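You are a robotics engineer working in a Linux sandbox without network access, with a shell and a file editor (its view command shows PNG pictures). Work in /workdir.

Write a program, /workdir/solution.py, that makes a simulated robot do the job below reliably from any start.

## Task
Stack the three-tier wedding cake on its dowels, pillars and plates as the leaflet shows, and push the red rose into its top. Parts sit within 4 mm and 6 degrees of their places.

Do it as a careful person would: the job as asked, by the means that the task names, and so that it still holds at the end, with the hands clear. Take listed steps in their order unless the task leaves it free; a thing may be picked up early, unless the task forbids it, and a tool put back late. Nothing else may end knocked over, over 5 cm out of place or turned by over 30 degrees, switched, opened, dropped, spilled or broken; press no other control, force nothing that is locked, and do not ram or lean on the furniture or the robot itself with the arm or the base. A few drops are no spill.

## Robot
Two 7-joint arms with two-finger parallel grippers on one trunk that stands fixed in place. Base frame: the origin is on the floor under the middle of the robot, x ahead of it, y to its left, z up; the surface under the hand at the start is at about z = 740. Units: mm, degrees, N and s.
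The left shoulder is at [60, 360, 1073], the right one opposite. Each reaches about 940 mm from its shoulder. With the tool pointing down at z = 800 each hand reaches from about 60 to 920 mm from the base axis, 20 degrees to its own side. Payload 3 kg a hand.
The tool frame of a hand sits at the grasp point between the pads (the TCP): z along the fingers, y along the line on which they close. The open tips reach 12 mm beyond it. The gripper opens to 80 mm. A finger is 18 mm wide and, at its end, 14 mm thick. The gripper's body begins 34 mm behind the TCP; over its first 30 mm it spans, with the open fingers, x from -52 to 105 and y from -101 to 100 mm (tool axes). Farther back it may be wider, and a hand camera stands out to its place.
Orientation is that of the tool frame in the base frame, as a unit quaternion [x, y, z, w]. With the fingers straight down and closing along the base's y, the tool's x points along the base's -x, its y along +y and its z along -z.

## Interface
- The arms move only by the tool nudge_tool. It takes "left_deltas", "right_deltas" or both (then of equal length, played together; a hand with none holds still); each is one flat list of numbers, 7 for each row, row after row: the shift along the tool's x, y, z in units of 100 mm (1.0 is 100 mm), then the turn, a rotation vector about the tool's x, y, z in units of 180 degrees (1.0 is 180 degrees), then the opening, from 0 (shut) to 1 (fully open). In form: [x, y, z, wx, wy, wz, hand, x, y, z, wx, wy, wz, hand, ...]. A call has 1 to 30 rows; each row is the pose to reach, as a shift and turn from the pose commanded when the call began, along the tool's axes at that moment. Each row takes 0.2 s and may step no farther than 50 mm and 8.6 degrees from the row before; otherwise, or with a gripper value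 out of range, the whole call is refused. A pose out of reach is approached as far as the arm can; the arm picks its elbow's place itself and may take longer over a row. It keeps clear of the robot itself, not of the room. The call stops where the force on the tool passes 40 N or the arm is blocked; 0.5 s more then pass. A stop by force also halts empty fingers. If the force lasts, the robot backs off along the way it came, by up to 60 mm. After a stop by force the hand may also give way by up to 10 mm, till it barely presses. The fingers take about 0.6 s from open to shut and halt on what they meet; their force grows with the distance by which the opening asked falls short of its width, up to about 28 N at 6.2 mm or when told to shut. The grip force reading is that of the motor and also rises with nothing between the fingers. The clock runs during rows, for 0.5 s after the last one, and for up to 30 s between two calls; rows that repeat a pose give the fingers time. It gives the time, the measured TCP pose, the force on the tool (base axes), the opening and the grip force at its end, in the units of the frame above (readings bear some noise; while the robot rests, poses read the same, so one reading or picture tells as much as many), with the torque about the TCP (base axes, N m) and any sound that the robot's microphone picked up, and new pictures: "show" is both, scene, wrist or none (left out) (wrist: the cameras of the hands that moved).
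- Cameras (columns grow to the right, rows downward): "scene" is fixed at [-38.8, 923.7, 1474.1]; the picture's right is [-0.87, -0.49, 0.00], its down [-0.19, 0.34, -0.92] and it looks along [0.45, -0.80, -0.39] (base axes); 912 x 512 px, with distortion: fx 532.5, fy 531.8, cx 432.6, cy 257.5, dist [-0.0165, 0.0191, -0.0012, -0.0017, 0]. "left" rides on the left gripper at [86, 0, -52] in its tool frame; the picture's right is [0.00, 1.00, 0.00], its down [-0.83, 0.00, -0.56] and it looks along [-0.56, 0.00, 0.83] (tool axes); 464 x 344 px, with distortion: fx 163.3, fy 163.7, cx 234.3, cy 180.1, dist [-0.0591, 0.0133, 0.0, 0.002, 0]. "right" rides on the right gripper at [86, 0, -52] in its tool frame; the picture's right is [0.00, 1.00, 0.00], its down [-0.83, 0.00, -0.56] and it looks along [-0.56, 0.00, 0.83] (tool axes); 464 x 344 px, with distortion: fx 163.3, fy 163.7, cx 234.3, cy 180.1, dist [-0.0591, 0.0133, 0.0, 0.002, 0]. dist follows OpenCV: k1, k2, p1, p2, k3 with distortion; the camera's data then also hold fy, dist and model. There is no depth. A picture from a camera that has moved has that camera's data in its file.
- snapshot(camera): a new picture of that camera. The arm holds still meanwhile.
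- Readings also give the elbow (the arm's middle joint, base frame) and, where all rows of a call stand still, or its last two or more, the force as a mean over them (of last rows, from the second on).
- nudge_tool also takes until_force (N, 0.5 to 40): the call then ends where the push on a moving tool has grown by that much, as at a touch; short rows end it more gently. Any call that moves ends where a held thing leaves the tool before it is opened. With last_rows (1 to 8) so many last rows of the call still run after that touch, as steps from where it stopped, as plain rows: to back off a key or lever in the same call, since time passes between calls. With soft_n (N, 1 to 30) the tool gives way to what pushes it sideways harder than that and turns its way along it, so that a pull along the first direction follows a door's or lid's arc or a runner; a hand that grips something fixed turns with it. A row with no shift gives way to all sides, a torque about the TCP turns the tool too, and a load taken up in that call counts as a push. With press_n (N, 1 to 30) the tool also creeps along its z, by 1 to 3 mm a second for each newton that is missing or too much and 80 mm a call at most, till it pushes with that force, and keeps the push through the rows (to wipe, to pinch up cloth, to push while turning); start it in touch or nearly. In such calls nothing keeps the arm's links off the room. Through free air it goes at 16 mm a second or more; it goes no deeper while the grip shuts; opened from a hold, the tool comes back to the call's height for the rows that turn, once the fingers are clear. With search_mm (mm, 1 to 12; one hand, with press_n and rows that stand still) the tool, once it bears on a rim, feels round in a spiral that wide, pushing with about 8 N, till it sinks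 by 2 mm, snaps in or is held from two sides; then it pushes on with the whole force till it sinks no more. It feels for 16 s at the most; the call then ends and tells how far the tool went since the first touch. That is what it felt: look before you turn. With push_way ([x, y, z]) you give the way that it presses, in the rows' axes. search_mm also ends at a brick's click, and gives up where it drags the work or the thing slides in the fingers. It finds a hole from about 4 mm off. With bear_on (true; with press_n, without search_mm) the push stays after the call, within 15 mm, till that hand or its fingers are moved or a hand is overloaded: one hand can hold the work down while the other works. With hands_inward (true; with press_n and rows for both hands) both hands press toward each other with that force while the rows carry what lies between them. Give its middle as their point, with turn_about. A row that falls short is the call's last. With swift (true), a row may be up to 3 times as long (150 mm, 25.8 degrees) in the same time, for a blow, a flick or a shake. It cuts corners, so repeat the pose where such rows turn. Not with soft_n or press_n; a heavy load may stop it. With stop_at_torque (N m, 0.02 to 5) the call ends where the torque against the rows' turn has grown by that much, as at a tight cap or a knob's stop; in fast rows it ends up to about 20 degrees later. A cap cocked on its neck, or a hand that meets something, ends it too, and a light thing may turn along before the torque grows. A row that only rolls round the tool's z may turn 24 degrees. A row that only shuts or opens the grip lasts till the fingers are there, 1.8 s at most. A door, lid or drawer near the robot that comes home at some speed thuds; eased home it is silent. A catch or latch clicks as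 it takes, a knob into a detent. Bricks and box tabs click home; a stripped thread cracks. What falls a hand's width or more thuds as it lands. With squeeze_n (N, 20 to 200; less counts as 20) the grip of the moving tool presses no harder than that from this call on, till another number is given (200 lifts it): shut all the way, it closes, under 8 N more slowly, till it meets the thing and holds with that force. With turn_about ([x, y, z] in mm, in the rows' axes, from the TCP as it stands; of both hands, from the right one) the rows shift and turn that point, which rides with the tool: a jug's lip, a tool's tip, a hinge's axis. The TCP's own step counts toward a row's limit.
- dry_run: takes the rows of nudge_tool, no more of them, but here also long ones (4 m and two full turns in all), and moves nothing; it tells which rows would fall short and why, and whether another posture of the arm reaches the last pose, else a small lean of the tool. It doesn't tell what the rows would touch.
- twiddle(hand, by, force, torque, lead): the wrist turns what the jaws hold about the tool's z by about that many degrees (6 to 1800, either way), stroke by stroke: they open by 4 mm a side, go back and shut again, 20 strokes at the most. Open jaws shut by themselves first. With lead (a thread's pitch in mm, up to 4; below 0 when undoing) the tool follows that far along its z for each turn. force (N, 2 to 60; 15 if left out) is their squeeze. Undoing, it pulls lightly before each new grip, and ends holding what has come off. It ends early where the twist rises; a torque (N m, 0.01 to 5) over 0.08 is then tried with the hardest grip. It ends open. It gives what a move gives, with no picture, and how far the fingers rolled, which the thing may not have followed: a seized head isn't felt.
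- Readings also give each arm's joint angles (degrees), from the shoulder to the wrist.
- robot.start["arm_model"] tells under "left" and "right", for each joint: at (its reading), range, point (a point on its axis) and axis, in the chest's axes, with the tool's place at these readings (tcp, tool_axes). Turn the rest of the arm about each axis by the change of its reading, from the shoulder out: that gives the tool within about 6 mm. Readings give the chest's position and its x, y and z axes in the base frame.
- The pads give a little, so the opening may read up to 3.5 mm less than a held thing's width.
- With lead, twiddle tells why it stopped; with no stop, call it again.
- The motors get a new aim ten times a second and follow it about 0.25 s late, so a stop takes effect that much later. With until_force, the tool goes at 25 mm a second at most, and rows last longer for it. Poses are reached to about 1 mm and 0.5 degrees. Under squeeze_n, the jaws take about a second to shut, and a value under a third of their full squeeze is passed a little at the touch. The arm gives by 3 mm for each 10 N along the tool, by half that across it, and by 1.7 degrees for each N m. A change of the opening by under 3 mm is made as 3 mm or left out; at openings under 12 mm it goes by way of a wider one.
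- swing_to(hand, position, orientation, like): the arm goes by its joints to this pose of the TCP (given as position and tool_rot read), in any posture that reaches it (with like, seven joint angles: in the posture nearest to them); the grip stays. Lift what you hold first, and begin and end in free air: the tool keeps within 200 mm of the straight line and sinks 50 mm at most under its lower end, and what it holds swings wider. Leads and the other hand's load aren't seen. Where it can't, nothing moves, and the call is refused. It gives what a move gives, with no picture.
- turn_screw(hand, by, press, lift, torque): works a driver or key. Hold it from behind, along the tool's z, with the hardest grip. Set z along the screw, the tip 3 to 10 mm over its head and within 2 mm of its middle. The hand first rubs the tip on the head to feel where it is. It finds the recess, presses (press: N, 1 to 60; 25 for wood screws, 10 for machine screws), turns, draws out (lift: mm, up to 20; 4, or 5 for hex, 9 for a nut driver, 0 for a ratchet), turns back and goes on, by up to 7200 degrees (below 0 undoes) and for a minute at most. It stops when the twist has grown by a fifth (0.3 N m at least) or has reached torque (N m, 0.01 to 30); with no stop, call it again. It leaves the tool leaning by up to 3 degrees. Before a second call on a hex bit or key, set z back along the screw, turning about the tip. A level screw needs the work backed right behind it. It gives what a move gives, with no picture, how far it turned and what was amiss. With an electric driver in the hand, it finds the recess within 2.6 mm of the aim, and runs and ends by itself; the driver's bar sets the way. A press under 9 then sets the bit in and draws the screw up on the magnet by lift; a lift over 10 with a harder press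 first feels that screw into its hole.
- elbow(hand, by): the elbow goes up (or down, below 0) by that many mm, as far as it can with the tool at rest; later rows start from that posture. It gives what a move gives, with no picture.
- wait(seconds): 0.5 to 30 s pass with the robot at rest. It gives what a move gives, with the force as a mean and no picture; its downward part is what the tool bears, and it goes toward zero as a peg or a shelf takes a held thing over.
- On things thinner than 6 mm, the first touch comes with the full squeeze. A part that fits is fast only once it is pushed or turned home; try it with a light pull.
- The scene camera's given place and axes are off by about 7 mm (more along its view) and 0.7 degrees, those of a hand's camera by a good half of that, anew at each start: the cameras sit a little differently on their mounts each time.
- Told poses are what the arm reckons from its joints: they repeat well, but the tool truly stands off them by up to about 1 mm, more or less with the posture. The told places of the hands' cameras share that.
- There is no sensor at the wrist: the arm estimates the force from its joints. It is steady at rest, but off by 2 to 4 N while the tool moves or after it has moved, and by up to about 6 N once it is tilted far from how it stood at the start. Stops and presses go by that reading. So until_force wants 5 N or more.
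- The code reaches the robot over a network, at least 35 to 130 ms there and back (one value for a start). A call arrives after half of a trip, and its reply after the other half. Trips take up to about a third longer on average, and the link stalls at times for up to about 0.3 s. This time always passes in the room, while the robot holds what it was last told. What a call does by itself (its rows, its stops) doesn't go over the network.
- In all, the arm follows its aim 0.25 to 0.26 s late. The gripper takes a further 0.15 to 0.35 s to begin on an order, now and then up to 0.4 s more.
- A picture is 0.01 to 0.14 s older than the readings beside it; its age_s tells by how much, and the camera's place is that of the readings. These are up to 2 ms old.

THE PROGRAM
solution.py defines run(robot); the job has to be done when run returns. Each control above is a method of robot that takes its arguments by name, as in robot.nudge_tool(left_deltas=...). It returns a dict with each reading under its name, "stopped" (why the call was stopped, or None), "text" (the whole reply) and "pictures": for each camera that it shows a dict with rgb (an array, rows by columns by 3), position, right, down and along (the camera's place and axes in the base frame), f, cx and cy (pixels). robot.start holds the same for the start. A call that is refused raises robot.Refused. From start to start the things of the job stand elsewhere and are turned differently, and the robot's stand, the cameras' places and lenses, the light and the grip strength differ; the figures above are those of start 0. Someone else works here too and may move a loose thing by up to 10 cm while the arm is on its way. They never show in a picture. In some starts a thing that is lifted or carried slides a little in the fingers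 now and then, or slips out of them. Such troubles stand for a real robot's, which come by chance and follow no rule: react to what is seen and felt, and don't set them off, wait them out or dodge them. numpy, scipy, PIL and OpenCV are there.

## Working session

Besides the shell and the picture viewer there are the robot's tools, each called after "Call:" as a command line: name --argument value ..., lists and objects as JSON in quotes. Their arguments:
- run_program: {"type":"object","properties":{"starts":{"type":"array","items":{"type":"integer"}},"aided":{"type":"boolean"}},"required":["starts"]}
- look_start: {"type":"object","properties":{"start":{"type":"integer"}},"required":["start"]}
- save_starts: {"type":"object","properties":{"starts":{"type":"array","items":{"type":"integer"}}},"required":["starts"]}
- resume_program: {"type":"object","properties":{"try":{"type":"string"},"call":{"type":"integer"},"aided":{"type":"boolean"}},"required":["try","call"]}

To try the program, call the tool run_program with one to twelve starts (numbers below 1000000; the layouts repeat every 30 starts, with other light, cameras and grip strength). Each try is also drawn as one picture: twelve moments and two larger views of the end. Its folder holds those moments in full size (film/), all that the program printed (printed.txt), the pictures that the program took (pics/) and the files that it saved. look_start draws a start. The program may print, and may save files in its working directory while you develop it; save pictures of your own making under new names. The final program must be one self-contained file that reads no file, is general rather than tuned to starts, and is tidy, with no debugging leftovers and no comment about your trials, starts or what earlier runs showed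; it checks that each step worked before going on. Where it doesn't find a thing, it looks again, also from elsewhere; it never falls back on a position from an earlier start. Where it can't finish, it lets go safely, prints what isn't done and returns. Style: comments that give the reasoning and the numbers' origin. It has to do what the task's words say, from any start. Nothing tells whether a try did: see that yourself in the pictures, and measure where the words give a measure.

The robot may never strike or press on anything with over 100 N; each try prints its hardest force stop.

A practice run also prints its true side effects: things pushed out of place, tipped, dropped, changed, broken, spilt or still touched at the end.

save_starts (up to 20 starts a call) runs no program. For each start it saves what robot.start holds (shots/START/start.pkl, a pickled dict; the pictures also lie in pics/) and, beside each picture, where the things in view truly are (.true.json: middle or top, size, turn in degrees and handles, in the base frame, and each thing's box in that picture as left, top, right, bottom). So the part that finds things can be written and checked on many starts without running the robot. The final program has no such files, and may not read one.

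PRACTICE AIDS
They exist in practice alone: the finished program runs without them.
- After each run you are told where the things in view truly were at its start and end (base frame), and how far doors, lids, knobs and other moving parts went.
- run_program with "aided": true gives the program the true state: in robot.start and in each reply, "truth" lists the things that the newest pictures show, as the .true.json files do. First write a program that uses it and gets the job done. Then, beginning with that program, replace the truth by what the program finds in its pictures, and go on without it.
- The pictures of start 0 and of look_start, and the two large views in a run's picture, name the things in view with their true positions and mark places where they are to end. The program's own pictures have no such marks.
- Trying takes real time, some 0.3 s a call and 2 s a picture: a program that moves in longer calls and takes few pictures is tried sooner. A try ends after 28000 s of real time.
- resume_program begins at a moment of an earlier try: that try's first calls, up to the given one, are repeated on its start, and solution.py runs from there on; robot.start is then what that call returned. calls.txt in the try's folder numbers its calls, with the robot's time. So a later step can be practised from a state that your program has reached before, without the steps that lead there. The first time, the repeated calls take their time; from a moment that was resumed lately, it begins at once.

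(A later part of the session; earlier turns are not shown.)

```bash
cd /workdir; cat src/1_motion.py src/2_vision.py
```

```text
"""Stacks the three-tier wedding cake as the leaflet shows and pushes the rose into its top.

The hand cameras first survey the table and calibrate themselves on the holes in the tiers. Each
part is then looked at from two sides, carried over the stack and felt into its place, and a picture
confirms that it stands there. The middle tier is too wide for a gripper and too soft to be pressed,
so both hands lift it by its board. Units are mm, degrees and N, in the base frame.
"""
from collections import namedtuple
from itertools import permutations

import cv2
import numpy as np
from scipy.ndimage import map_coordinates
from scipy.optimize import least_squares
from scipy.spatial.transform import Rotation

UP = np.array([0.0, 0.0, 1.0])


class Setback(Exception):
    """Something went wrong that a new attempt at the same step may put right."""


class GiveUp(Exception):
    """Going on would only do damage."""


# ------------------------------------------------------------------------------------- geometry

def turn(axis, degrees):
    return Rotation.from_rotvec(np.radians(degrees) * np.asarray(axis, float)).as_matrix()


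def heading(degrees):
    return np.array([np.cos(np.radians(degrees)), np.sin(np.radians(degrees)), 0.0])


def bearing(v):
    return np.degrees(np.arctan2(v[1], v[0]))


def wrap(degrees, period=360.0):
    return (degrees + period / 2) % period - period / 2


def apart(a, b):
    """Distance as seen from above."""
    return np.hypot(a[..., 0] - b[0], a[..., 1] - b[1])


def lifted(p, z):
    return np.array([p[0], p[1], z], float)


def ring(count, radius, yaw):
    return np.array([radius * heading(yaw + 360 * i / count) for i in range(count)])


def tool(yaw, lean, roll=0.0):
    """Fingers pointing down, tipped forward by lean towards yaw. Unrolled, the camera is behind them."""
    return turn(UP, yaw) @ turn([0, -1, 0], lean) @ np.diag([-1.0, 1.0, -1.0]) @ turn(UP, roll)


def angle_between(a, b):
    return np.degrees(Rotation.from_matrix(a.T @ b).magnitude())


def between(a, b, count):
    """Even steps from pose a (left out) to pose b."""
    spin = Rotation.from_matrix(a[1].T @ b[1]).as_rotvec()
    return [(a[0] + s * (b[0] - a[0]), a[1] @ Rotation.from_rotvec(s * spin).as_matrix())
            for s in np.arange(1, count + 1) / count]


def block(*spans):
    """Points on the faces of a box, at most 12 mm apart so that no dowel fits between them."""
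    axes = [np.linspace(a, b, 2 + int(abs(b - a) / 12)) for a, b in spans]
    points = np.stack(np.meshgrid(*axes, indexing="ij"), -1).reshape(-1, 3)
    return points[((points == points.min(0)) | (points == points.max(0))).any(1)]


def clearance(points, posts):
    """Least distance from points to upright cylinders, given as x, y, top and radius."""
    posts = np.reshape(posts, (-1, 4))
    beside = np.hypot(points[:, :1] - posts[:, 0], points[:, 1:2] - posts[:, 1]) - posts[:, 3]
    above = points[:, 2:] - posts[:, 2]
    inside = np.minimum(np.maximum(beside, above), 0)
    return (np.hypot(np.maximum(beside, 0), np.maximum(above, 0)) + inside).min(initial=1000)


# ------------------------------------------------------------------------------------------ arms

# The camera's place on the gripper and the gripper's shape, in tool axes: palm, flange and camera.
LENS = np.array([86.0, 0.0, -52.0])
BODY = np.vstack([block((-20, 20), (-101, 101), (-82, -34)),
                  block((-52, 52), (-52, 52), (-160, -85))[::2],
                  block((-52, 20), (-52, 52), (-85, -46))[::2],
                  block((-10, 12), (-30, 30), (-25, 0)) @ turn([0, -1, 0], 34).T + LENS])
# The farthest that the wrist gets from the shoulder, a little short of the stretched arm.
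REACH = 712.0


class Hand:
    def __init__(self, robot, side):
        self.robot, self.side = robot, side
        self.sign = 1 if side == "left" else -1
        self.shoulder = np.array([60.0, 360.0 * self.sign, 1073.0])
        self.opening = 80.0
        self.mount = np.zeros(6)  # the camera's shift and turn on its mount, in its own axes
        self.load = None  # the part between the fingers
        self.read(robot.start)
        self.aim = self.p, self.R  # the commanded pose, from which rows count

    def read(self, reply):
        self.p = np.array(reply[self.side + "_position"], float)
        self.R = Rotation.from_quat(reply[self.side + "_tool_rot"]).as_matrix()
        self.gap = reply[self.side + "_finger_gap"]
        self.squeeze = reply[self.side + "_grasp_force"]

    def rows(self, poses):
        p0, R0 = self.aim
        rows = [[*R0.T @ (p - p0) / 100, *Rotation.from_matrix(R0.T @ R).as_rotvec() / np.pi, self.opening / 80]
                for p, R in poses]
        return np.ravel(rows).tolist()

    def attempt(self, p, R=None, **options):
        """Moves in a straight line; returns why the arm stopped short, or None."""
        return play({self: [(p, self.aim[1] if R is None else R)]}, **options)

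    def move(self, p, R=None, **options):
        go({self: [(p, self.aim[1] if R is None else R)]}, **options)

    def shift(self, by, **options):
        self.move(self.aim[0] + by, **options)

    def settle(self):
        """In free air, takes out what the arm stands off its aim."""
        p, R = self.aim
        if np.linalg.norm(self.p - p) > 0.5 or angle_between(self.R, R) > 0.3:
            self.aim = self.p, self.R
            self.move(p, R)

    def set_opening(self, mm):
        self.opening = min(mm, 80.0)
        self.attempt(self.aim[0], hold=3)

    def roll(self, degrees):
        """Rows that only roll may be 24 degrees long, and a half turn needs its direction given."""
        p, R = self.aim
        count = int(np.ceil(abs(degrees) / 22.5))
        for part in np.array_split(np.arange(1, count + 1), int(np.ceil(count / 4))):
            if send({self: [(p, R @ turn(UP, degrees * i / count)) for i in part]}):
                raise Setback("the %s wrist does not turn that far" % self.side)

    def natural_yaw(self, p):
        return bearing(p - self.shoulder)

    def wrist(self, p, R):
        """By the arm's model the last joint is 207 mm behind the TCP and the wrist 88 mm off its axis."""
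        z = R[:, 2]
        flange = p - 207 * z
        back = self.shoulder - flange
        back -= (back @ z) * z
        return flange + 88 * back / np.linalg.norm(back)

    def spare_reach(self, p, R):
        return REACH - np.linalg.norm(self.wrist(p, R) - self.shoulder)

    def fingers(self, p, R, gap):
        """Points on the fingers, which bow outward towards the palm."""
        pieces = [block((-9, 9), (s * (gap / 2 + inner), s * (gap / 2 + outer)), z) for s in (-1, 1)
                  for inner, outer, z in ((0, 14, (-8, 12)), (8, 24, (-18, -8)), (14, 36, (-34, -18)))]
        return np.vstack(pieces) @ R.T + p

    def room(self, p, R, posts):
        """Clearance of the gripper's body, the wrist and the forearm, the last two as balls of 65 mm."""
        wrist = self.wrist(p, R)
        across = np.cross(R[:, 2], wrist - p)
        arm = [wrist + d * across / np.linalg.norm(across) for d in (-50, 0, 50)]
        arm += [wrist + s * (self.shoulder + 250 * UP - wrist) for s in (0.1, 0.2, 0.3)]
        return min(clearance(BODY @ R.T + p, posts), clearance(np.array(arm), posts) - 65)

    def room_to_pass(self, p, R, posts):
        """Clearance of all that moves with the hand: body, fingers and the underside of its load."""
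        points = [self.fingers(p, R, max(self.gap, self.opening))]
        if self.load:
            kind = self.load.kind
            points += [p - (kind.length - kind.grip) * UP + ring(12, share * kind.radius, 0) for share in (0.5, 1)]
        return min(self.room(p, R, posts), clearance(np.vstack(points), posts))


def send(paths, **options):
    """One call of nudge_tool; returns why it ended short of its last row, or None."""
    rows = {hand.side + "_deltas": hand.rows(path) for hand, path in paths.items()}
    reply = next(iter(paths)).robot.nudge_tool(**rows, **options)
    stopped = reply["stopped"]
    for hand, path in paths.items():
        hand.read(reply)
        hand.aim = path[-1]
        # A row out of reach ends the call without a stop; contact alone bends the arm by less.
        if np.linalg.norm(hand.p - hand.aim[0]) > 6 or angle_between(hand.R, hand.aim[1]) > 2.5:
            stopped = stopped or "the %s arm fell short" % hand.side
    if stopped:
        for hand in paths:
            hand.aim = hand.p, hand.R
    return stopped


def play(routes, step=45.0, hold=1, **options):
    """Takes one or both hands through their poses in step, in rows of that many mm and 7.5 degrees."""
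    paths = {hand: [hand.aim] for hand in routes}
    for ends in zip(*routes.values()):
        legs = [(path[-1], end) for path, end in zip(paths.values(), ends)]
        count = max(max(np.linalg.norm(b[0] - a[0]) / step, angle_between(a[1], b[1]) / 7.5) for a, b in legs)
        for path, (a, b) in zip(paths.values(), legs):
            if count > 1e-3:
                path += between(a, b, int(np.ceil(count - 1e-3)))
            # The arm follows a row late, so it rests at each pose lest it cut the corner.
            path += [b] * hold
    for first in range(1, len(path), 30):
        stopped = send({hand: path[first:first + 30] for hand, path in paths.items()}, **options)
        if stopped:
            return stopped
    return None


def go(routes, **options):
    stopped = play(routes, **options)
    if stopped:
        raise Setback(stopped)


# -------------------------------------------------------------------------------------- pictures

# The camera's axes on the gripper, and the outline of a black finger pad as it shows to the camera
# at full opening, both in tool axes.
LENS_AXES = turn([0, -1, 0], 34.21) @ turn(UP, 90)
PAD = np.array([[-9.5, 44.0, -4.6], [-9.5, 48.8, -4.6], [9.5, 48.8, -4.6], [9.5, 48.8, 9.1], [9.5, 44.0, 9.1]])


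class View:
    """A hand camera's picture, freed of distortion and enlarged so that its middle keeps its detail."""

    FOCAL, SIZE = 230.0, (720, 560)

    def __init__(self, hand, shot):
        self.hand = hand
        self.axes = np.array([shot["right"], shot["down"], shot["along"]], float).T
        self.tcp, self.tool = hand.p, self.axes @ LENS_AXES.T
        self.middle = np.array(self.SIZE) / 2
        lens = np.array([[shot["f"], 0, shot["cx"]], [0, shot["fy"], shot["cy"]], [0, 0, 1]])
        ideal = np.array([[self.FOCAL, 0, self.middle[0]], [0, self.FOCAL, self.middle[1]], [0, 0, 1]])
        maps = cv2.initUndistortRectifyMap(lens, np.array(shot["dist"], float), None, ideal, self.SIZE, cv2.CV_32FC1)
        rgb = cv2.remap(shot["rgb"].astype(np.float32), *maps, cv2.INTER_CUBIC, borderValue=[np.nan] * 3)
        rgb = cv2.GaussianBlur(np.maximum(rgb, 0), (0, 0), 0.8)
        self.grey = np.nan_to_num(rgb.mean(2))
        # Steps in the logarithms of the colours depend neither on the light's strength nor on its cast.
        # "wood" sets the dowels off from the blue mat, from white icing and from the paler table.
        r, g, b = np.moveaxis(np.log(rgb + 15), 2, 0).copy()
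        self.layers = {"white": (r + g + 2 * b) / 4, "wood": r - b - 0.5 * g, "warm": r - b, "red": r - g}

    def pose(self, mount=None):
        mount = self.hand.mount if mount is None else mount
        place = self.tcp + self.tool @ LENS + self.axes @ mount[:3]
        return place, self.axes @ Rotation.from_rotvec(np.radians(mount[3:])).as_matrix()

    def project(self, points, mount=None):
        place, axes = self.pose(mount)
        local = (points - place) @ axes
        return local[..., :2] * (self.FOCAL / np.maximum(local[..., 2:], 1)) + self.middle

    def at_height(self, pixels, z):
        place, axes = self.pose()
        rays = np.c_[(pixels - self.middle) / self.FOCAL, np.ones(len(pixels))] @ axes.T
        far = (z - place[2]) / rays[:, 2:]
        return (place + rays * far)[far[:, 0] > 0]

    def sample(self, layer, x, y, z):
        """The layer's values at points given in the camera's axes; NaN outside the picture."""
        scale = self.FOCAL / np.maximum(z, 1)
        columns, rows = x * scale + self.SIZE[0] / 2, y * scale + self.SIZE[1] / 2
        return cv2.remap(self.layers[layer], columns, rows, cv2.INTER_LINEAR, borderValue=np.nan)

    def dots(self):
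        """Middles of the small dark spots in even, bright surroundings: the holes in the icing."""
        grey = self.grey
        around = cv2.morphologyEx(grey, cv2.MORPH_CLOSE, cv2.getStructuringElement(cv2.MORPH_ELLIPSE, (45, 45)))
        _, labels, boxes, _ = cv2.connectedComponentsWithStats((grey < 0.55 * around).astype(np.uint8))
        found = []
        for label, (x, y, w, h, area) in enumerate(boxes):
            if not (8 < area < 1500 and 6 <= x < self.SIZE[0] - w - 6 and 6 <= y < self.SIZE[1] - h - 6):
                continue
            box = np.s_[y - 6:y + h + 6, x - 6:x + w + 6]
            away = cv2.distanceTransform((labels[box] != label).astype(np.uint8), cv2.DIST_L2, 3)
            icing = grey[box][(away > 3) & (away < 6)]
            if icing.std() < 0.08 * icing.mean() and grey[box][away == 0].min() < 0.4 * np.median(icing):
                # The weights are capped so that a hole's lit wall counts as much as its black depth.
                weight = np.clip(0.9 - grey[box] / np.median(icing), 0, 0.55) * (away <= 3)
                found.append([np.average(axis, weights=weight) for axis in np.mgrid[box][::-1]])
        return np.array(found).reshape(-1, 2)


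# All the parts are round and stand upright, so each is known by a few edges: level circles, the two
# flanks of a cylinder and the near side of its foot. Across an edge the layer rises inward (sign 1)
# or falls (sign -1). Drops count down from the part's top, and "at" is the offset from its axis.
Edge = namedtuple("Edge", "shape layer sign radius drops at weight")
SQUAT = 0.65


def rim(layer, sign, radius, drop=0.0, at=np.zeros(3), weight=1.0):
    return Edge("rim", layer, sign, radius, np.array([drop]), at, weight)


def bore(radius, drop=0.0, at=np.zeros(3)):
    """The mouth of a hole in something white. Its dark begins 0.9 mm down the chamfer."""
    return rim("white", -1, radius, drop + 0.9, at)


def flanks(layer, sign, radius, drops, at=np.zeros(3), weight=1.0):
    return Edge("flanks", layer, sign, radius, np.linspace(*drops, 12), at, weight)


def foot(layer, sign, radius, drop, at=np.zeros(3), weight=1.0):
    return Edge("foot", layer, sign, radius, np.array([drop]), at, weight)


def ball(layer, sign, radius, drop):
    """The outline of a ball that is only SQUAT times as high as it is wide."""
    return Edge("ball", layer, sign, radius, np.array([drop]), np.zeros(3), 1.0)


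def support(view, edges, places, blur=2.0, strong=0.25):
    """How well the picture shows these edges with the part's top at each of the places, up to 1.

    The layer is compared blur mm inside and outside each edge; a step of "strong" counts nearly in
    full. Opposite points must agree, so that the border of something bigger counts for little.
    """
    if len(places) > 2000:
        return np.concatenate([support(view, edges, half, blur, strong) for half in np.array_split(places, 2)])
    place, axes = view.pose()

    def local(vectors):
        """In the camera's axes, with the three coordinates first."""
        return (vectors @ axes).T.astype(np.float32, order="C")

    total, tops, up = 0.0, local(places - place)[:, None], local(UP)[:, None, None]
    for edge in edges:
        axis = tops + local(edge.at - edge.drops[:, None] * UP)[..., None]
        pixel = np.linalg.norm(axis, axis=0) / view.FOCAL
        span = np.minimum(np.maximum(blur, 1.7 * pixel), 0.9 * float(edge.radius))
        radius, ahead = float(edge.radius), 0
        sight = axis[:, :1]
        level = sight - up * (up * sight).sum(0)
        far = np.maximum(np.linalg.norm(level, axis=0), 1.5 * radius)
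        out = np.cross(level, up, axis=0) / far
        if edge.shape == "rim":
            count = 8 if radius < 20 else 20
            out = local(ring(2 * count, 1, 0)[:count])[..., None]
        elif edge.shape == "flanks":
            # The flanks lie across the line of sight, and a little wider than the radius from close by.
            radius = radius / np.sqrt(1 - (radius / far) ** 2)
        elif edge.shape == "foot":
            angles = np.radians(np.float32([[8], [24], [40], [56]]))
            out, ahead = out * np.sin(angles), -level / far * np.cos(angles)
        else:
            sight = sight / np.linalg.norm(sight, axis=0)
            height = np.sqrt(SQUAT ** 2 + (1 - SQUAT ** 2) * (up * sight).sum(0) ** 2)
            angles = np.linspace(0, np.pi, 16, endpoint=False, dtype=np.float32)[:, None]
            out = out * np.cos(angles) + height * np.cross(out, sight, axis=0) * np.sin(angles)
        steps = [view.sample(edge.layer, *axis + (radius - span) * way) - view.sample(edge.layer, *axis + (radius + span) * way)
                 for way in (ahead + out, ahead - out)]
        a, b = np.tanh(np.nan_to_num(steps) * (edge.sign / strong))
        total = total + edge.weight * ((a + b) / 2 - abs(a - b) / 4).mean(0)
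    return total / sum(edge.weight for edge in edges)


def grid(middle, halves, step):
    axes = [step * np.arange(-round(half / step), round(half / step) + 1) for half in halves]
    return np.stack(np.meshgrid(*axes, indexing="ij"), -1).reshape(-1, len(halves)) + middle


def refine(views, edges, near, within=6.0, height=0.0):
    """The best place within so many mm, also up and down by "height", and its support in the last view."""
    best = np.array(near, float)
    for half, step, blur, strong in ((within, 1.0, 2.0, 0.25), (2.0, 0.5, 0.0, 0.6), (0.45, 0.15, 0.0, 0.6)):
        places = grid(best, (half, half, min(half, height)), step)
        best = places[np.argmax(sum(support(view, edges, places, blur, strong) for view in views))]
    return best, support(views[-1], edges, best[None])[0]


def hole_pattern(view, holes, z):
    """Middle and turn of a tier whose top is at z, if three of its holes show; else None."""
    points = view.at_height(view.dots(), z)
    half = np.pi / holes.count
    for a, b in permutations(points, 2):
        if abs(apart(a, b) - 2 * holes.ring * np.sin(half)) < 6:
            middle = (a + b) / 2 + holes.ring * np.cos(half) * heading(bearing(b - a) + 90)
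            yaw = bearing(a - middle)
            if sum(apart(points, middle + at).min() < 6 for at in ring(holes.count, holes.ring, yaw)) >= 3:
                return middle, yaw
    return None


def pad_marks(views, within):
    """Where the two pads show, within so many pixels of where they should. Averaging blurs all else."""
    grey = np.log(20 + np.mean([view.grey for view in views], 0))
    view, marks = views[0], []
    shifts = grid(0, (within, within), within / 50)[:, None]
    for side in (-1, 1):
        corners = view.tcp + PAD * [1, side, 1] @ view.tool.T
        seen, contrast = view.project(corners), 0
        for a, b in zip(seen, seen[1:]):
            out = np.array([a[1] - b[1], b[0] - a[0]]) / np.linalg.norm(b - a)
            out *= 1.2 * np.sign(out @ (a - seen.mean(0)))
            along = shifts + np.linspace(a, b, 8)[1:-1]
            outside, inside = (map_coordinates(grey, (along + step).T[::-1], order=1) for step in (out, -out))
            contrast += np.sqrt(np.linalg.norm(b - a)) * (outside - inside).mean(0)
        marks.append((view, corners.mean(0), view.project(corners.mean(0)) + shifts[np.argmax(contrast), 0]))
    return marks


def calibrate(hand, views, tiers):
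    """Fits the camera's seat on its mount, and the tiers' places, to the pads and holes in the views.

    The told seat is off by some 4 mm and 0.4 degrees, which is more than a dowel's hole forgives.
    The pads tie the camera to the fingers, and the holes, seen from several sides, tie it to the
    table. Returns whether enough holes were seen and all agree.
    """
    def holes(poses):
        return np.vstack([pose[:3] + ring(tier.kind.holes.count, tier.kind.holes.ring, pose[3])
                          for tier, pose in zip(tiers, poses.reshape(-1, 4))])

    def errors(x):
        places = holes(x[6:])
        pixels = [view.project(places[i], x[:6]) - dot for view, i, dot in seen]
        pixels += [view.project(place, x[:6]) - mark for view, place, mark in marks]
        # Each term is divided by its likely size; a dot's middle is good to 0.3 pixels.
        return np.r_[np.ravel(pixels) / 0.3, x[:3] / 2.5, x[3:6] / 0.4, (x[6:] - guess) / 30]

    guess = np.ravel([[*tier.place, tier.yaw] for tier in tiers])
    x = np.r_[hand.mount, guess]
    dots = [view.dots() for view in views]
    # 26 pixels are 11 mm at the pads. The second round starts from the first one's result.
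    for within in (26, 4):
        marks = pad_marks(views, within)
        seen = [(view, i, dot) for view, some in zip(views, dots) for i, pixel in enumerate(view.project(holes(x[6:])))
                for dot in some if np.linalg.norm(dot - pixel) < within]
        fit = least_squares(errors, x, loss="soft_l1")
        x, hand.mount = fit.x, fit.x[:6]
    for tier, pose in zip(tiers, x[6:].reshape(-1, 4)):
        tier.place, tier.yaw = pose[:3], pose[3]
    return len(seen) >= 7 and np.abs(fit.fun[:2 * len(seen) + 4]).mean() < 1.5
```

```bash
cd /workdir; sed -n 1,430p src/3_job.py
```

```text
# ----------------------------------------------------------------------------------------- parts

# The parts' sizes, as measured on them. top: height of its top over the mat as it is laid out;
# shape: cylinders that enclose it, as drop and radius; grip: how far under its top the TCP goes;
# width: what the fingers close on; edges: how it looks; least: the support that counts as seen.
class Kind(namedtuple("Kind", "name count top length shape grip width edges least holes", defaults=[None] * 5)):
    @property
    def radius(self):
        return max(radius for _, radius in self.shape)


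# A tier's holes, what goes into and onto them, and how far a dowel that is home sticks out.
Holes = namedtuple("Holes", "count ring bore dowel pillar plate stick_out")

TABLE, MAT, RACK = 740.0, 10.0, 28.0  # the table's told height; the mat on it; the racks on the mat
BOSS, PLATE = 14.0, 5.0  # a plate's boss and the plate itself, from the pillars up

# The upper part of a long dowel counts for more, since that is what a short one lacks. The dark gap
# around a dowel's foot looks like wood, which makes the foot 1 mm wider.
LONG_DOWEL = Kind("long dowel", 4, 124, 120, [(0, 6)], 10, 12,
                  [flanks("wood", 1, 6, (3, 38), weight=1.5), flanks("wood", 1, 6, (40, 92)), foot("wood", 1, 7, 96)], 0.55)
SHORT_DOWEL = Kind("short dowel", 3, 90, 86, [(0, 4.5)], 9, 9,
                   [flanks("wood", 1, 4.5, (3, 58), weight=2), foot("wood", 1, 5.5, 62)], 0.55)
LONG_PILLAR = Kind("long pillar", 4, 60, 60, [(0, 14)], 12, 25.5,
                   [bore(6.9), rim("white", 1, 14, 0.7), flanks("warm", 1, 11.5, (10, 50))], 0.35)
SHORT_PILLAR = Kind("short pillar", 3, 45, 45, [(0, 11.5)], 12, 21,
                    [bore(5.4), rim("white", 1, 11.5, 0.7), flanks("warm", 1, 9.3, (8, 38))], 0.35)
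# The fingertips reach 15 mm under the TCP, so they take all of a boss with the TCP just above it.
LARGE_PLATE = Kind("large plate", 1, 30, 30, [(BOSS, 82), (0, 7)], -1.5, 14,
                   [rim("white", 1, 81, BOSS), flanks("white", -1, 6.5, (4, 12), weight=0.3)], 0.35)
SMALL_PLATE = Kind("small plate", 1, 30, 30, [(BOSS, 54), (0, 7)], -1.5, 14,
                   [rim("white", 1, 53.5, BOSS), flanks("white", -1, 6.5, (4, 12), weight=0.3)], 0.35)
TOP_TIER = Kind("top tier", 1, 55.5, 55.5, [(0, 34)], 13.5, 66, [bore(2.5), rim("white", 1, 32, 3)], 0.35)
# The rose is taken so high that the fingertips stay 7 mm off the cake when its head is home.
ROSE = Kind("rose", 1, 63, 60, [(0, 23)], 11, 44, [ball("red", 1, 23, 18.5)], 0.5)
ROSE_HEAD, ROSE_STEM = 33.0, [flanks("white", -1, 2, (42, 54))]
BOTTOM_TIER = Kind("bottom tier", 1, 92, 92, [(0, 91), (88, 115)],
                   holes=Holes(4, 52, 6.3, LONG_DOWEL, LONG_PILLAR, LARGE_PLATE, 45))
MIDDLE_TIER = Kind("middle tier", 1, 94, 72, [(0, 65), (68, 76.5)],
                   holes=Holes(3, 34, 4.7, SHORT_DOWEL, SHORT_PILLAR, SMALL_PLATE, 30))
# The order in which they are sought: the plainest first, since what is found keeps the others out.
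LOOSE_KINDS = [LONG_DOWEL, SHORT_DOWEL, LONG_PILLAR, SHORT_PILLAR, LARGE_PLATE, SMALL_PLATE, TOP_TIER, ROSE]


class Part:
    def __init__(self, kind, place, yaw=0.0):
        self.kind, self.place, self.yaw = kind, place, yaw  # place: the middle of its top
        self.loose = True
        self.filled = {}  # of a tier: the kind of part that stands uppermost at each hole

    def posts(self):
        return [(*self.place[:2], self.place[2] - drop, radius) for drop, radius in self.kind.shape]

    def holes(self):
        return ring(self.kind.holes.count, self.kind.holes.ring, self.yaw)

    def edges_at(self, index, kind):
        """Of a tier: what shows with that kind at this hole. A pillar is white on white but for its bore."""
        holes, at = self.kind.holes, self.holes()[index]
        if kind is holes.dowel:
            return [flanks("wood", 1, kind.radius, (4 - holes.stick_out, -3), at, 0.6), foot("wood", 1, holes.bore, 0, at, 0.4)]
        if kind is holes.pillar:
            return [kind.edges[0]._replace(at=at + kind.length * UP)]
        return [bore(holes.bore, at=at)]


# ------------------------------------------------------------------------------------------- job

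YAWS = np.arange(-90, 91, 7.5)
HOVER = 18.0  # from this high a held part leaves the camera a view of its hole
# Where to feel for a hole, along the hand's heading and across it. The chamfers take up 2 mm, and
# the fingers centre a part across, so the error along the heading is the likely one.
FEEL = [(0, 0), (1.8, 0), (-1.8, 0), (0, 1.8), (0, -1.8), (3.6, 0), (-3.6, 0), (2.4, 2.4), (-2.4, -2.4), (2.4, -2.4), (-2.4, 2.4)]
# TCP, yaw, lean and roll from which the left hand sees its half of the table; the right one mirrors
# them. The first sees the near things from the side, and the last turns the camera for calibration.
STATIONS = [((595, 200, 975), -10, 10, 0), ((696, 246, 950), -10, -8, 0), ((741, 0, 960), -28, 8, 0),
            ((778, 198, 955), -25, 25, -90)]
# Yaw and lean of each hand under the middle tier's board: as nearly facing as both arms reach. The
# board sticks on the left's flatter fingers and slides on the right's, so it keeps its place.
FORK = {"left": (-97, 55), "right": (66, 42)}
FORK_GAP = 56.0


class Job:
    def __init__(self, robot):
        self.robot = robot
        self.hands = self.left, self.right = Hand(robot, "left"), Hand(robot, "right")
        self.mat = TABLE + MAT
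        self.parts, self.fixtures, self.tiers = [], [], {}
        self.way_back = None  # how to set down what the hands hold

    # ------------------------------------------------------------------------------ getting about

    def other(self, hand):
        return self.right if hand is self.left else self.left

    def posts(self):
        held = [hand.load for hand in self.hands]
        return np.reshape(self.fixtures + [post for part in self.parts if part not in held for post in part.posts()], (-1, 4))

    def travel(self, hand, p, R):
        """Up, across and down, no higher than it takes to clear everything by 20 mm."""
        (p0, R0), posts = hand.aim, self.posts()
        count = 2 + int(apart(p, p0) / 25 + angle_between(R0, R) / 15)
        for z in np.arange(min(p0[2], p[2]), self.mat + 600, 10):
            up, over = (lifted(p0, max(p0[2], z)), R0), (lifted(p, max(p[2], z)), R)
            if all(hand.room_to_pass(*pose, posts) >= 20 for pose in [up] + between(up, over, count)[::-1]):
                break
        go({hand: [up, over, (p, R)]})

    def park(self, hand):
        """Out to its own side and short of the table's things, with the camera clear of the trunk."""
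        spot = np.array([480.0, 380.0 * hand.sign, self.mat + 330])
        if np.linalg.norm(hand.p - spot) > 5:
            self.travel(hand, spot, tool(0, 5))

    def snap(self, hand):
        return View(hand, self.robot.snapshot(camera=hand.side)["pictures"][hand.side])

    def clear_above(self, hand, p, R):
        posts = self.posts()
        while hand.room_to_pass(p, R, posts) < 20:
            p = p + 10 * UP
        return p

    def within_reach(self, hand, p, R):
        """This pose, raised clear of everything and drawn in towards the shoulder if need be."""
        while hand.spare_reach(self.clear_above(hand, p, R), R) < 5:
            p = p - 15 * heading(hand.natural_yaw(p))
        return self.clear_above(hand, p, R), R

    def look(self, hand, p, R):
        self.travel(hand, self.clear_above(hand, p, R), R)
        return self.snap(hand)

    def watch(self, hand, target):
        """Brings a hand's camera level with the target on its own side; any nearer, the arms would meet."""
        hand.opening, yaw = 80.0, -45 * hand.sign
        R = tool(yaw, 30)
        self.travel(hand, target - 300 * heading(yaw) - R @ LENS, R)

    # ------------------------------------------------------------------------------------ finding

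    def tour(self, hand):
        """Pictures from all the stations, raised where the stack has grown into them."""
        self.park(self.other(hand))
        hand.opening, views = 80.0, []
        for (x, y, z), yaw, lean, roll in STATIONS:
            p, R = np.array([x, y * hand.sign, z], float), tool(yaw * hand.sign, lean, roll * hand.sign)
            if hand.spare_reach(self.clear_above(hand, p, R), R) > 0:
                views.append(self.look(hand, p, R))
        return views

    def around(self, hand, spot, height=170):
        """Pictures of a spot on the table from up to three sides."""
        self.park(self.other(hand))
        views, yaw = [], hand.natural_yaw(spot)
        for side in (-1, 0, 1):
            p, R = lifted(spot, self.mat + height + 40) + 90 * side * heading(yaw + 90), tool(yaw - 25 * side, 12)
            views.append(self.look(hand, *self.within_reach(hand, p, R)))
        return views

    def spot_tiers(self, views):
        for kind in (BOTTOM_TIER, MIDDLE_TIER):
            found = [seen for seen in (hole_pattern(view, kind.holes, self.mat + kind.top) for view in views) if seen]
            if found and kind.name not in self.tiers:
                # The sighting nearest to all the others is no chance pattern.
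                middles = np.array([middle for middle, _ in found])
                self.tiers[kind.name] = Part(kind, *min(found, key=lambda seen: apart(middles, seen[0]).sum()))
                self.parts.append(self.tiers[kind.name])

    def missing(self, kind):
        return kind.count - sum(part.kind is kind for part in self.parts)

    def spot(self, kind, views, middle, halves):
        """Adds the missing parts of a kind that at least two of the views show in this area."""
        places = grid(lifted(middle, self.mat + kind.top), (*halves, 0), 3.0)
        for part in self.parts:
            places = places[apart(places, part.place) > max(part.kind.radius + kind.radius - 4, 18)]
        fits = np.sort([support(view, kind.edges, places, 2.5) for view in views], 0)[-2:].mean(0)
        while self.missing(kind) and fits.max() > kind.least:
            best = places[np.argmax(fits)]
            fits[apart(places, best) < 2 * kind.radius + 15] = 0
            self.parts.append(Part(kind, best))
            if kind.top > kind.length:
                self.fixtures.append((*best[:2], self.mat + RACK, 28))

    def spot_anywhere(self, kind, views):
        """From the table's front edge to the end of the arms' reach."""
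        self.spot(kind, views, np.array([750.0, 0.0]), (200, 480))

    def survey(self):
        self.parts, self.fixtures, self.tiers, views = [], [], {}, []
        for hand in self.hands:
            own = self.tour(hand)
            self.spot_tiers(own)
            tiers = list(self.tiers.values())
            if not tiers:
                raise Setback("no tier shows from the %s" % hand.side)
            if not calibrate(hand, own, tiers):
                own += self.around(hand, min(tiers, key=lambda tier: apart(tier.place, hand.shoulder)).place)
                if not calibrate(hand, own, tiers):
                    raise Setback("the %s camera's pictures do not agree" % hand.side)
            views += own
        if len(self.tiers) < 2:
            raise Setback("a tier is missing")
        for tier in self.tiers.values():
            # A hole's dark begins this far down its chamfer.
            tier.place = tier.place + 0.7 * UP
        self.mat = np.mean([tier.place[2] - tier.kind.top for tier in self.tiers.values()])
        for kind in LOOSE_KINDS:
            self.spot_anywhere(kind, views)
        # The leaflet stands behind the parts, so all that is beyond the farthest one counts as a wall.
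        far = max(part.place[0] + part.kind.radius for part in self.parts)
        self.fixtures.append((far + 15 + 5000, 0, self.mat + 230, 5000))

    def search(self, kind, spots=()):
        """Looks for a missing part around these spots, and then all over the table."""
        for spot in spots:
            if self.missing(kind):
                hand = min(self.hands, key=lambda hand: apart(spot, hand.shoulder))
                self.spot(kind, self.around(hand, spot, 100 + kind.top), spot, (130, 130))
        for hand in self.hands:
            if self.missing(kind):
                self.spot_anywhere(kind, self.tour(hand))

    def measure_tier(self, tier, view):
        """Takes a tier's place anew from what stands at its holes, as this posture of the arm sees it."""
        edges = [edge for index in range(tier.kind.holes.count) for edge in tier.edges_at(index, tier.filled.get(index))]
        place, fit = refine([view], edges, tier.place, height=0.5)
        # Two holes at least are in view, and each gives its share of the support.
        if fit * tier.kind.holes.count < 0.8:
            raise Setback("the %s is not where it was" % tier.kind.name)
        tier.place = lifted(place, tier.place[2])

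    # ------------------------------------------------------------------------ picking and placing

    def merits(self, hand, p, lean, gap):
        """How well the hand can work at p with each of the YAWS: room up to 8 mm, reach and posture."""
        posts = self.posts()
        beside = posts[apart(posts, p) > posts[:, 3]]
        merits = np.full(len(YAWS), -100.0)
        for i, yaw in enumerate(YAWS):
            R, off = tool(yaw, lean), abs(yaw - hand.natural_yaw(p))
            spare = min(hand.spare_reach(p, R), hand.spare_reach(p + 110 * UP, R))
            if spare > 0 and off < 62:
                room = min(hand.room(p, R, posts), clearance(hand.fingers(p, R, gap), beside))
                merits[i] = min(room, 8) + 0.15 * min(spare - 20, 0) + 0.015 * min(spare - 150, 0) - 0.06 * off
        return merits

    def plan(self, kind, seat, turning=0.01):
        """Which loose part, hand, lean and two yaws bring a part's top to this seat best.

        The lean gives the reach and has to stay, or the part would tip. The yaw may change on the
        way, at a cost of "turning" for each degree.
        """
        if not any(part.kind is kind and part.loose for part in self.parts):
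            self.search(kind)
        options = []
        for hand in self.hands:
            for lean in (30, 25, 35):
                there = self.merits(hand, seat - kind.grip * UP, lean, kind.width + 10)
                for part in self.parts:
                    if part.kind is kind and part.loose:
                        here = self.merits(hand, part.place - kind.grip * UP, lean, min(kind.width + 14, 80))[:, None]
                        merit = np.minimum(here, there) + 0.3 * np.maximum(here, there) - turning * abs(YAWS[:, None] - YAWS)
                        best = np.unravel_index(merit.argmax(), merit.shape)
                        options.append((merit[best] - 0.1 * abs(lean - 30), part, hand, lean, *YAWS[list(best)]))
        if not options:
            raise Setback("no %s is to be seen standing on the table" % kind.name)
        merit, *choice = max(options, key=lambda option: option[0])
        if merit < -6:
            raise GiveUp("no hand has the reach and the room for a %s" % kind.name)
        return choice

    def inspect(self, hand, part, lean, yaw):
        """Measures a part from just above, last thing before it is taken.

        A dowel's foot gives its distance; for the other parts a view from the side has to.
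        """
        kind, views = part.kind, []
        above = part.place + (55 + 0.5 * kind.radius) * UP
        if kind.edges[-1].shape != "foot":
            sides = [self.within_reach(hand, above + 35 * UP + 75 * side * heading(yaw + 90) + 15 * heading(yaw),
                                       tool(yaw - 20 * side, lean - 15)) for side in (hand.sign, -hand.sign)]
            views.append(self.look(hand, *min(sides, key=lambda pose: pose[0][2])))
        views.append(self.look(hand, above, tool(yaw, lean)))
        place, fit = refine(views, kind.edges, part.place, 8.0)
        if fit < 0.8 * kind.least or apart(place, part.place) > 7:
            self.parts.remove(part)
            self.search(kind, [part.place])
            raise Setback("the %s is no longer where it was" % kind.name)
        part.place = place

    def holds(self, hand):
        return hand.squeeze > 1.5 and hand.gap > 0.5 * hand.load.kind.width

    def pick(self, hand, part, lean, yaw):
        kind = part.kind
        self.park(self.other(hand))
        hand.opening = min(kind.width + 14, 80.0)
        self.inspect(hand, part, lean, yaw)
        grasp = part.place - kind.grip * UP
        hand.move(grasp + (kind.grip + 20) * UP)
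        hand.settle()
        refine([self.snap(hand)], kind.edges, part.place, 3.0)
        if not self.lower(hand, grasp[2]):
            raise Setback("the fingers met something on the way down to the %s" % kind.name)
        hand.load, self.way_back = part, lambda: self.put_back(hand, tool(yaw, lean))
        if kind is TOP_TIER:
            # Cake dents from 7 N on. Squeezed by 10 mm, this tier pushes back with 4.5 N, which carry it.
            for squash in (4, 7, 10):
                hand.set_opening(kind.width - squash)
        else:
            hand.set_opening(0)
        if not self.holds(hand):
            raise Setback("the fingers closed on nothing")
        hand.shift(30 * UP, step=10)

    def carry(self, hand, entry, R, hover=HOVER):
        """Brings the load's underside to hover over the entry."""
        kind = hand.load.kind
        self.travel(hand, entry + (kind.length - kind.grip + hover) * UP, R)
        hand.settle()
        if not self.holds(hand):
            raise Setback("the %s slipped out" % kind.name)

    def lower(self, hand, z):
        """Down to z unless something pushes back. The force reading drifts, so one stop is no proof."""
        p, R = lifted(hand.aim[0], z), hand.aim[1]
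        for _ in range(2):
            if not hand.attempt(p, R, step=5, until_force=7):
                return True
        return hand.p[2] - z < 2

    def feel_down(self, hand, z):
        """Down to z in steps of 3 mm, as long as the hand follows.

        The arm gives by 0.6 mm for each N, so its lag shows a touch far sooner than the force reading
        does, and one step too many presses with less than dents the cake.
        """
        rest = hand.p[2] - hand.aim[0][2]
        while hand.aim[0][2] > z + 0.1:
            stopped = hand.attempt(hand.aim[0] - min(3, hand.aim[0][2] - z) * UP, step=1.5, hold=2)
            if stopped or hand.p[2] - hand.aim[0][2] - rest > 1.3:
                return False
        return True

    def seat(self, hand, entry, seat, feel=4.0, short=2.0):
        """Feels the load's underside in at the entry, lowers its top to the seat and lets go.

        The fits are loose, so the last millimetres ("short") can be left to the part's own weight.
        """
        part, R = hand.load, hand.aim[1]
        kind, yaw = part.kind, bearing(R[:, 2])
        touch = entry + (kind.length - kind.grip) * UP
        for along, across in FEEL:
            # The first try starts higher, in case the part has slid down in the fingers.
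            hand.move(touch + along * heading(yaw) + across * heading(yaw + 90) + (5 if along or across else 8) * UP, step=10)
            hand.settle()
            if self.feel_down(hand, touch[2] - feel) or not self.holds(hand):
                break
            hand.move(lifted(hand.aim[0], touch[2] + 5))
        else:
            raise Setback("the %s does not go in" % kind.name)
        if not self.lower(hand, seat[2] - kind.grip + short):
            # Held a little askew, a part binds. Between slack fingers it rights itself and slides home.
            hand.set_opening(hand.gap + 5)
        part.place, part.loose = seat, False
        self.release(hand)

    def release(self, hand):
        kind = hand.load.kind
        hand.load = self.way_back = None
        hand.set_opening(kind.width + 10)
        hand.shift((kind.grip + 50 + 0.5 * kind.radius) * UP, step=20)

    def put_back(self, hand, R):
        """Returns the load to where it was taken; if it is lost, looks for it."""
        part, lost_at = hand.load, hand.p
        if self.holds(hand):
            hand.attempt(lifted(hand.p, max(hand.p[2], part.place[2]) + 15), step=10)
            entry = lifted(part.place, self.mat + (RACK if part.kind.top > part.kind.length else 6))
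            self.carry(hand, entry, R)
            self.seat(hand, entry, part.place, short=1.0)
            part.loose = True
        else:
            self.release(hand)
            self.parts.remove(part)
            self.search(part.kind, [part.place, lost_at])

    def confirm(self, hand, part, edges, place, least):
        """Checks that a part stands at its seat, from where the hand is and else from the side too."""
        p, R = hand.aim
        for side in (0, 1, -1):
            yaw = bearing(R[:, 2])
            pose = self.within_reach(hand, p + 50 * side * heading(yaw + 90), tool(yaw - 15 * side, 30))
            view = self.look(hand, *pose) if side else self.snap(hand)
            seen, fit = refine([view], edges, place, 4.0)
            if fit > least and apart(seen, place) < 4:
                return view
        self.parts.remove(part)
        self.search(part.kind, [part.place])
        raise Setback("the %s is not to be seen at its place" % part.kind.name)

    # -------------------------------------------------------------------------------------- steps

    def fit_dowel_or_pillar(self, tier, kind, index):
        holes = tier.kind.holes
        entry, top = (0, holes.stick_out) if kind is holes.dowel else (holes.stick_out, kind.length)
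        at = tier.holes()[index]
        part, hand, lean, first, yaw = self.plan(kind, tier.place + at + top * UP)
        self.pick(hand, part, lean, first)
        self.carry(hand, tier.place + at + entry * UP, tool(yaw, lean))
        self.measure_tier(tier, self.snap(hand))
        self.seat(hand, tier.place + at + entry * UP, tier.place + at + top * UP)
        view = self.confirm(hand, part, tier.edges_at(index, kind), tier.place, 0.4)
        tier.filled[index] = kind
        self.measure_tier(tier, view)

    def fit_all(self, tier, role):
        """The farthest hole first, so that the camera and the palm never pass over what is done."""
        tier = self.tiers[tier.name]
        kind = getattr(tier.kind.holes, role)
        stock = np.mean([part.place for part in self.parts if part.kind is kind] or [tier.place], 0)
        shoulder = min((hand.shoulder for hand in self.hands), key=lambda shoulder: apart(stock, shoulder))
        for index in np.argsort(-apart(tier.place + tier.holes(), shoulder)):
            self.persist(self.fit_dowel_or_pillar, tier, kind, index)

    def peg_yaw(self, view, holes, tips):
```

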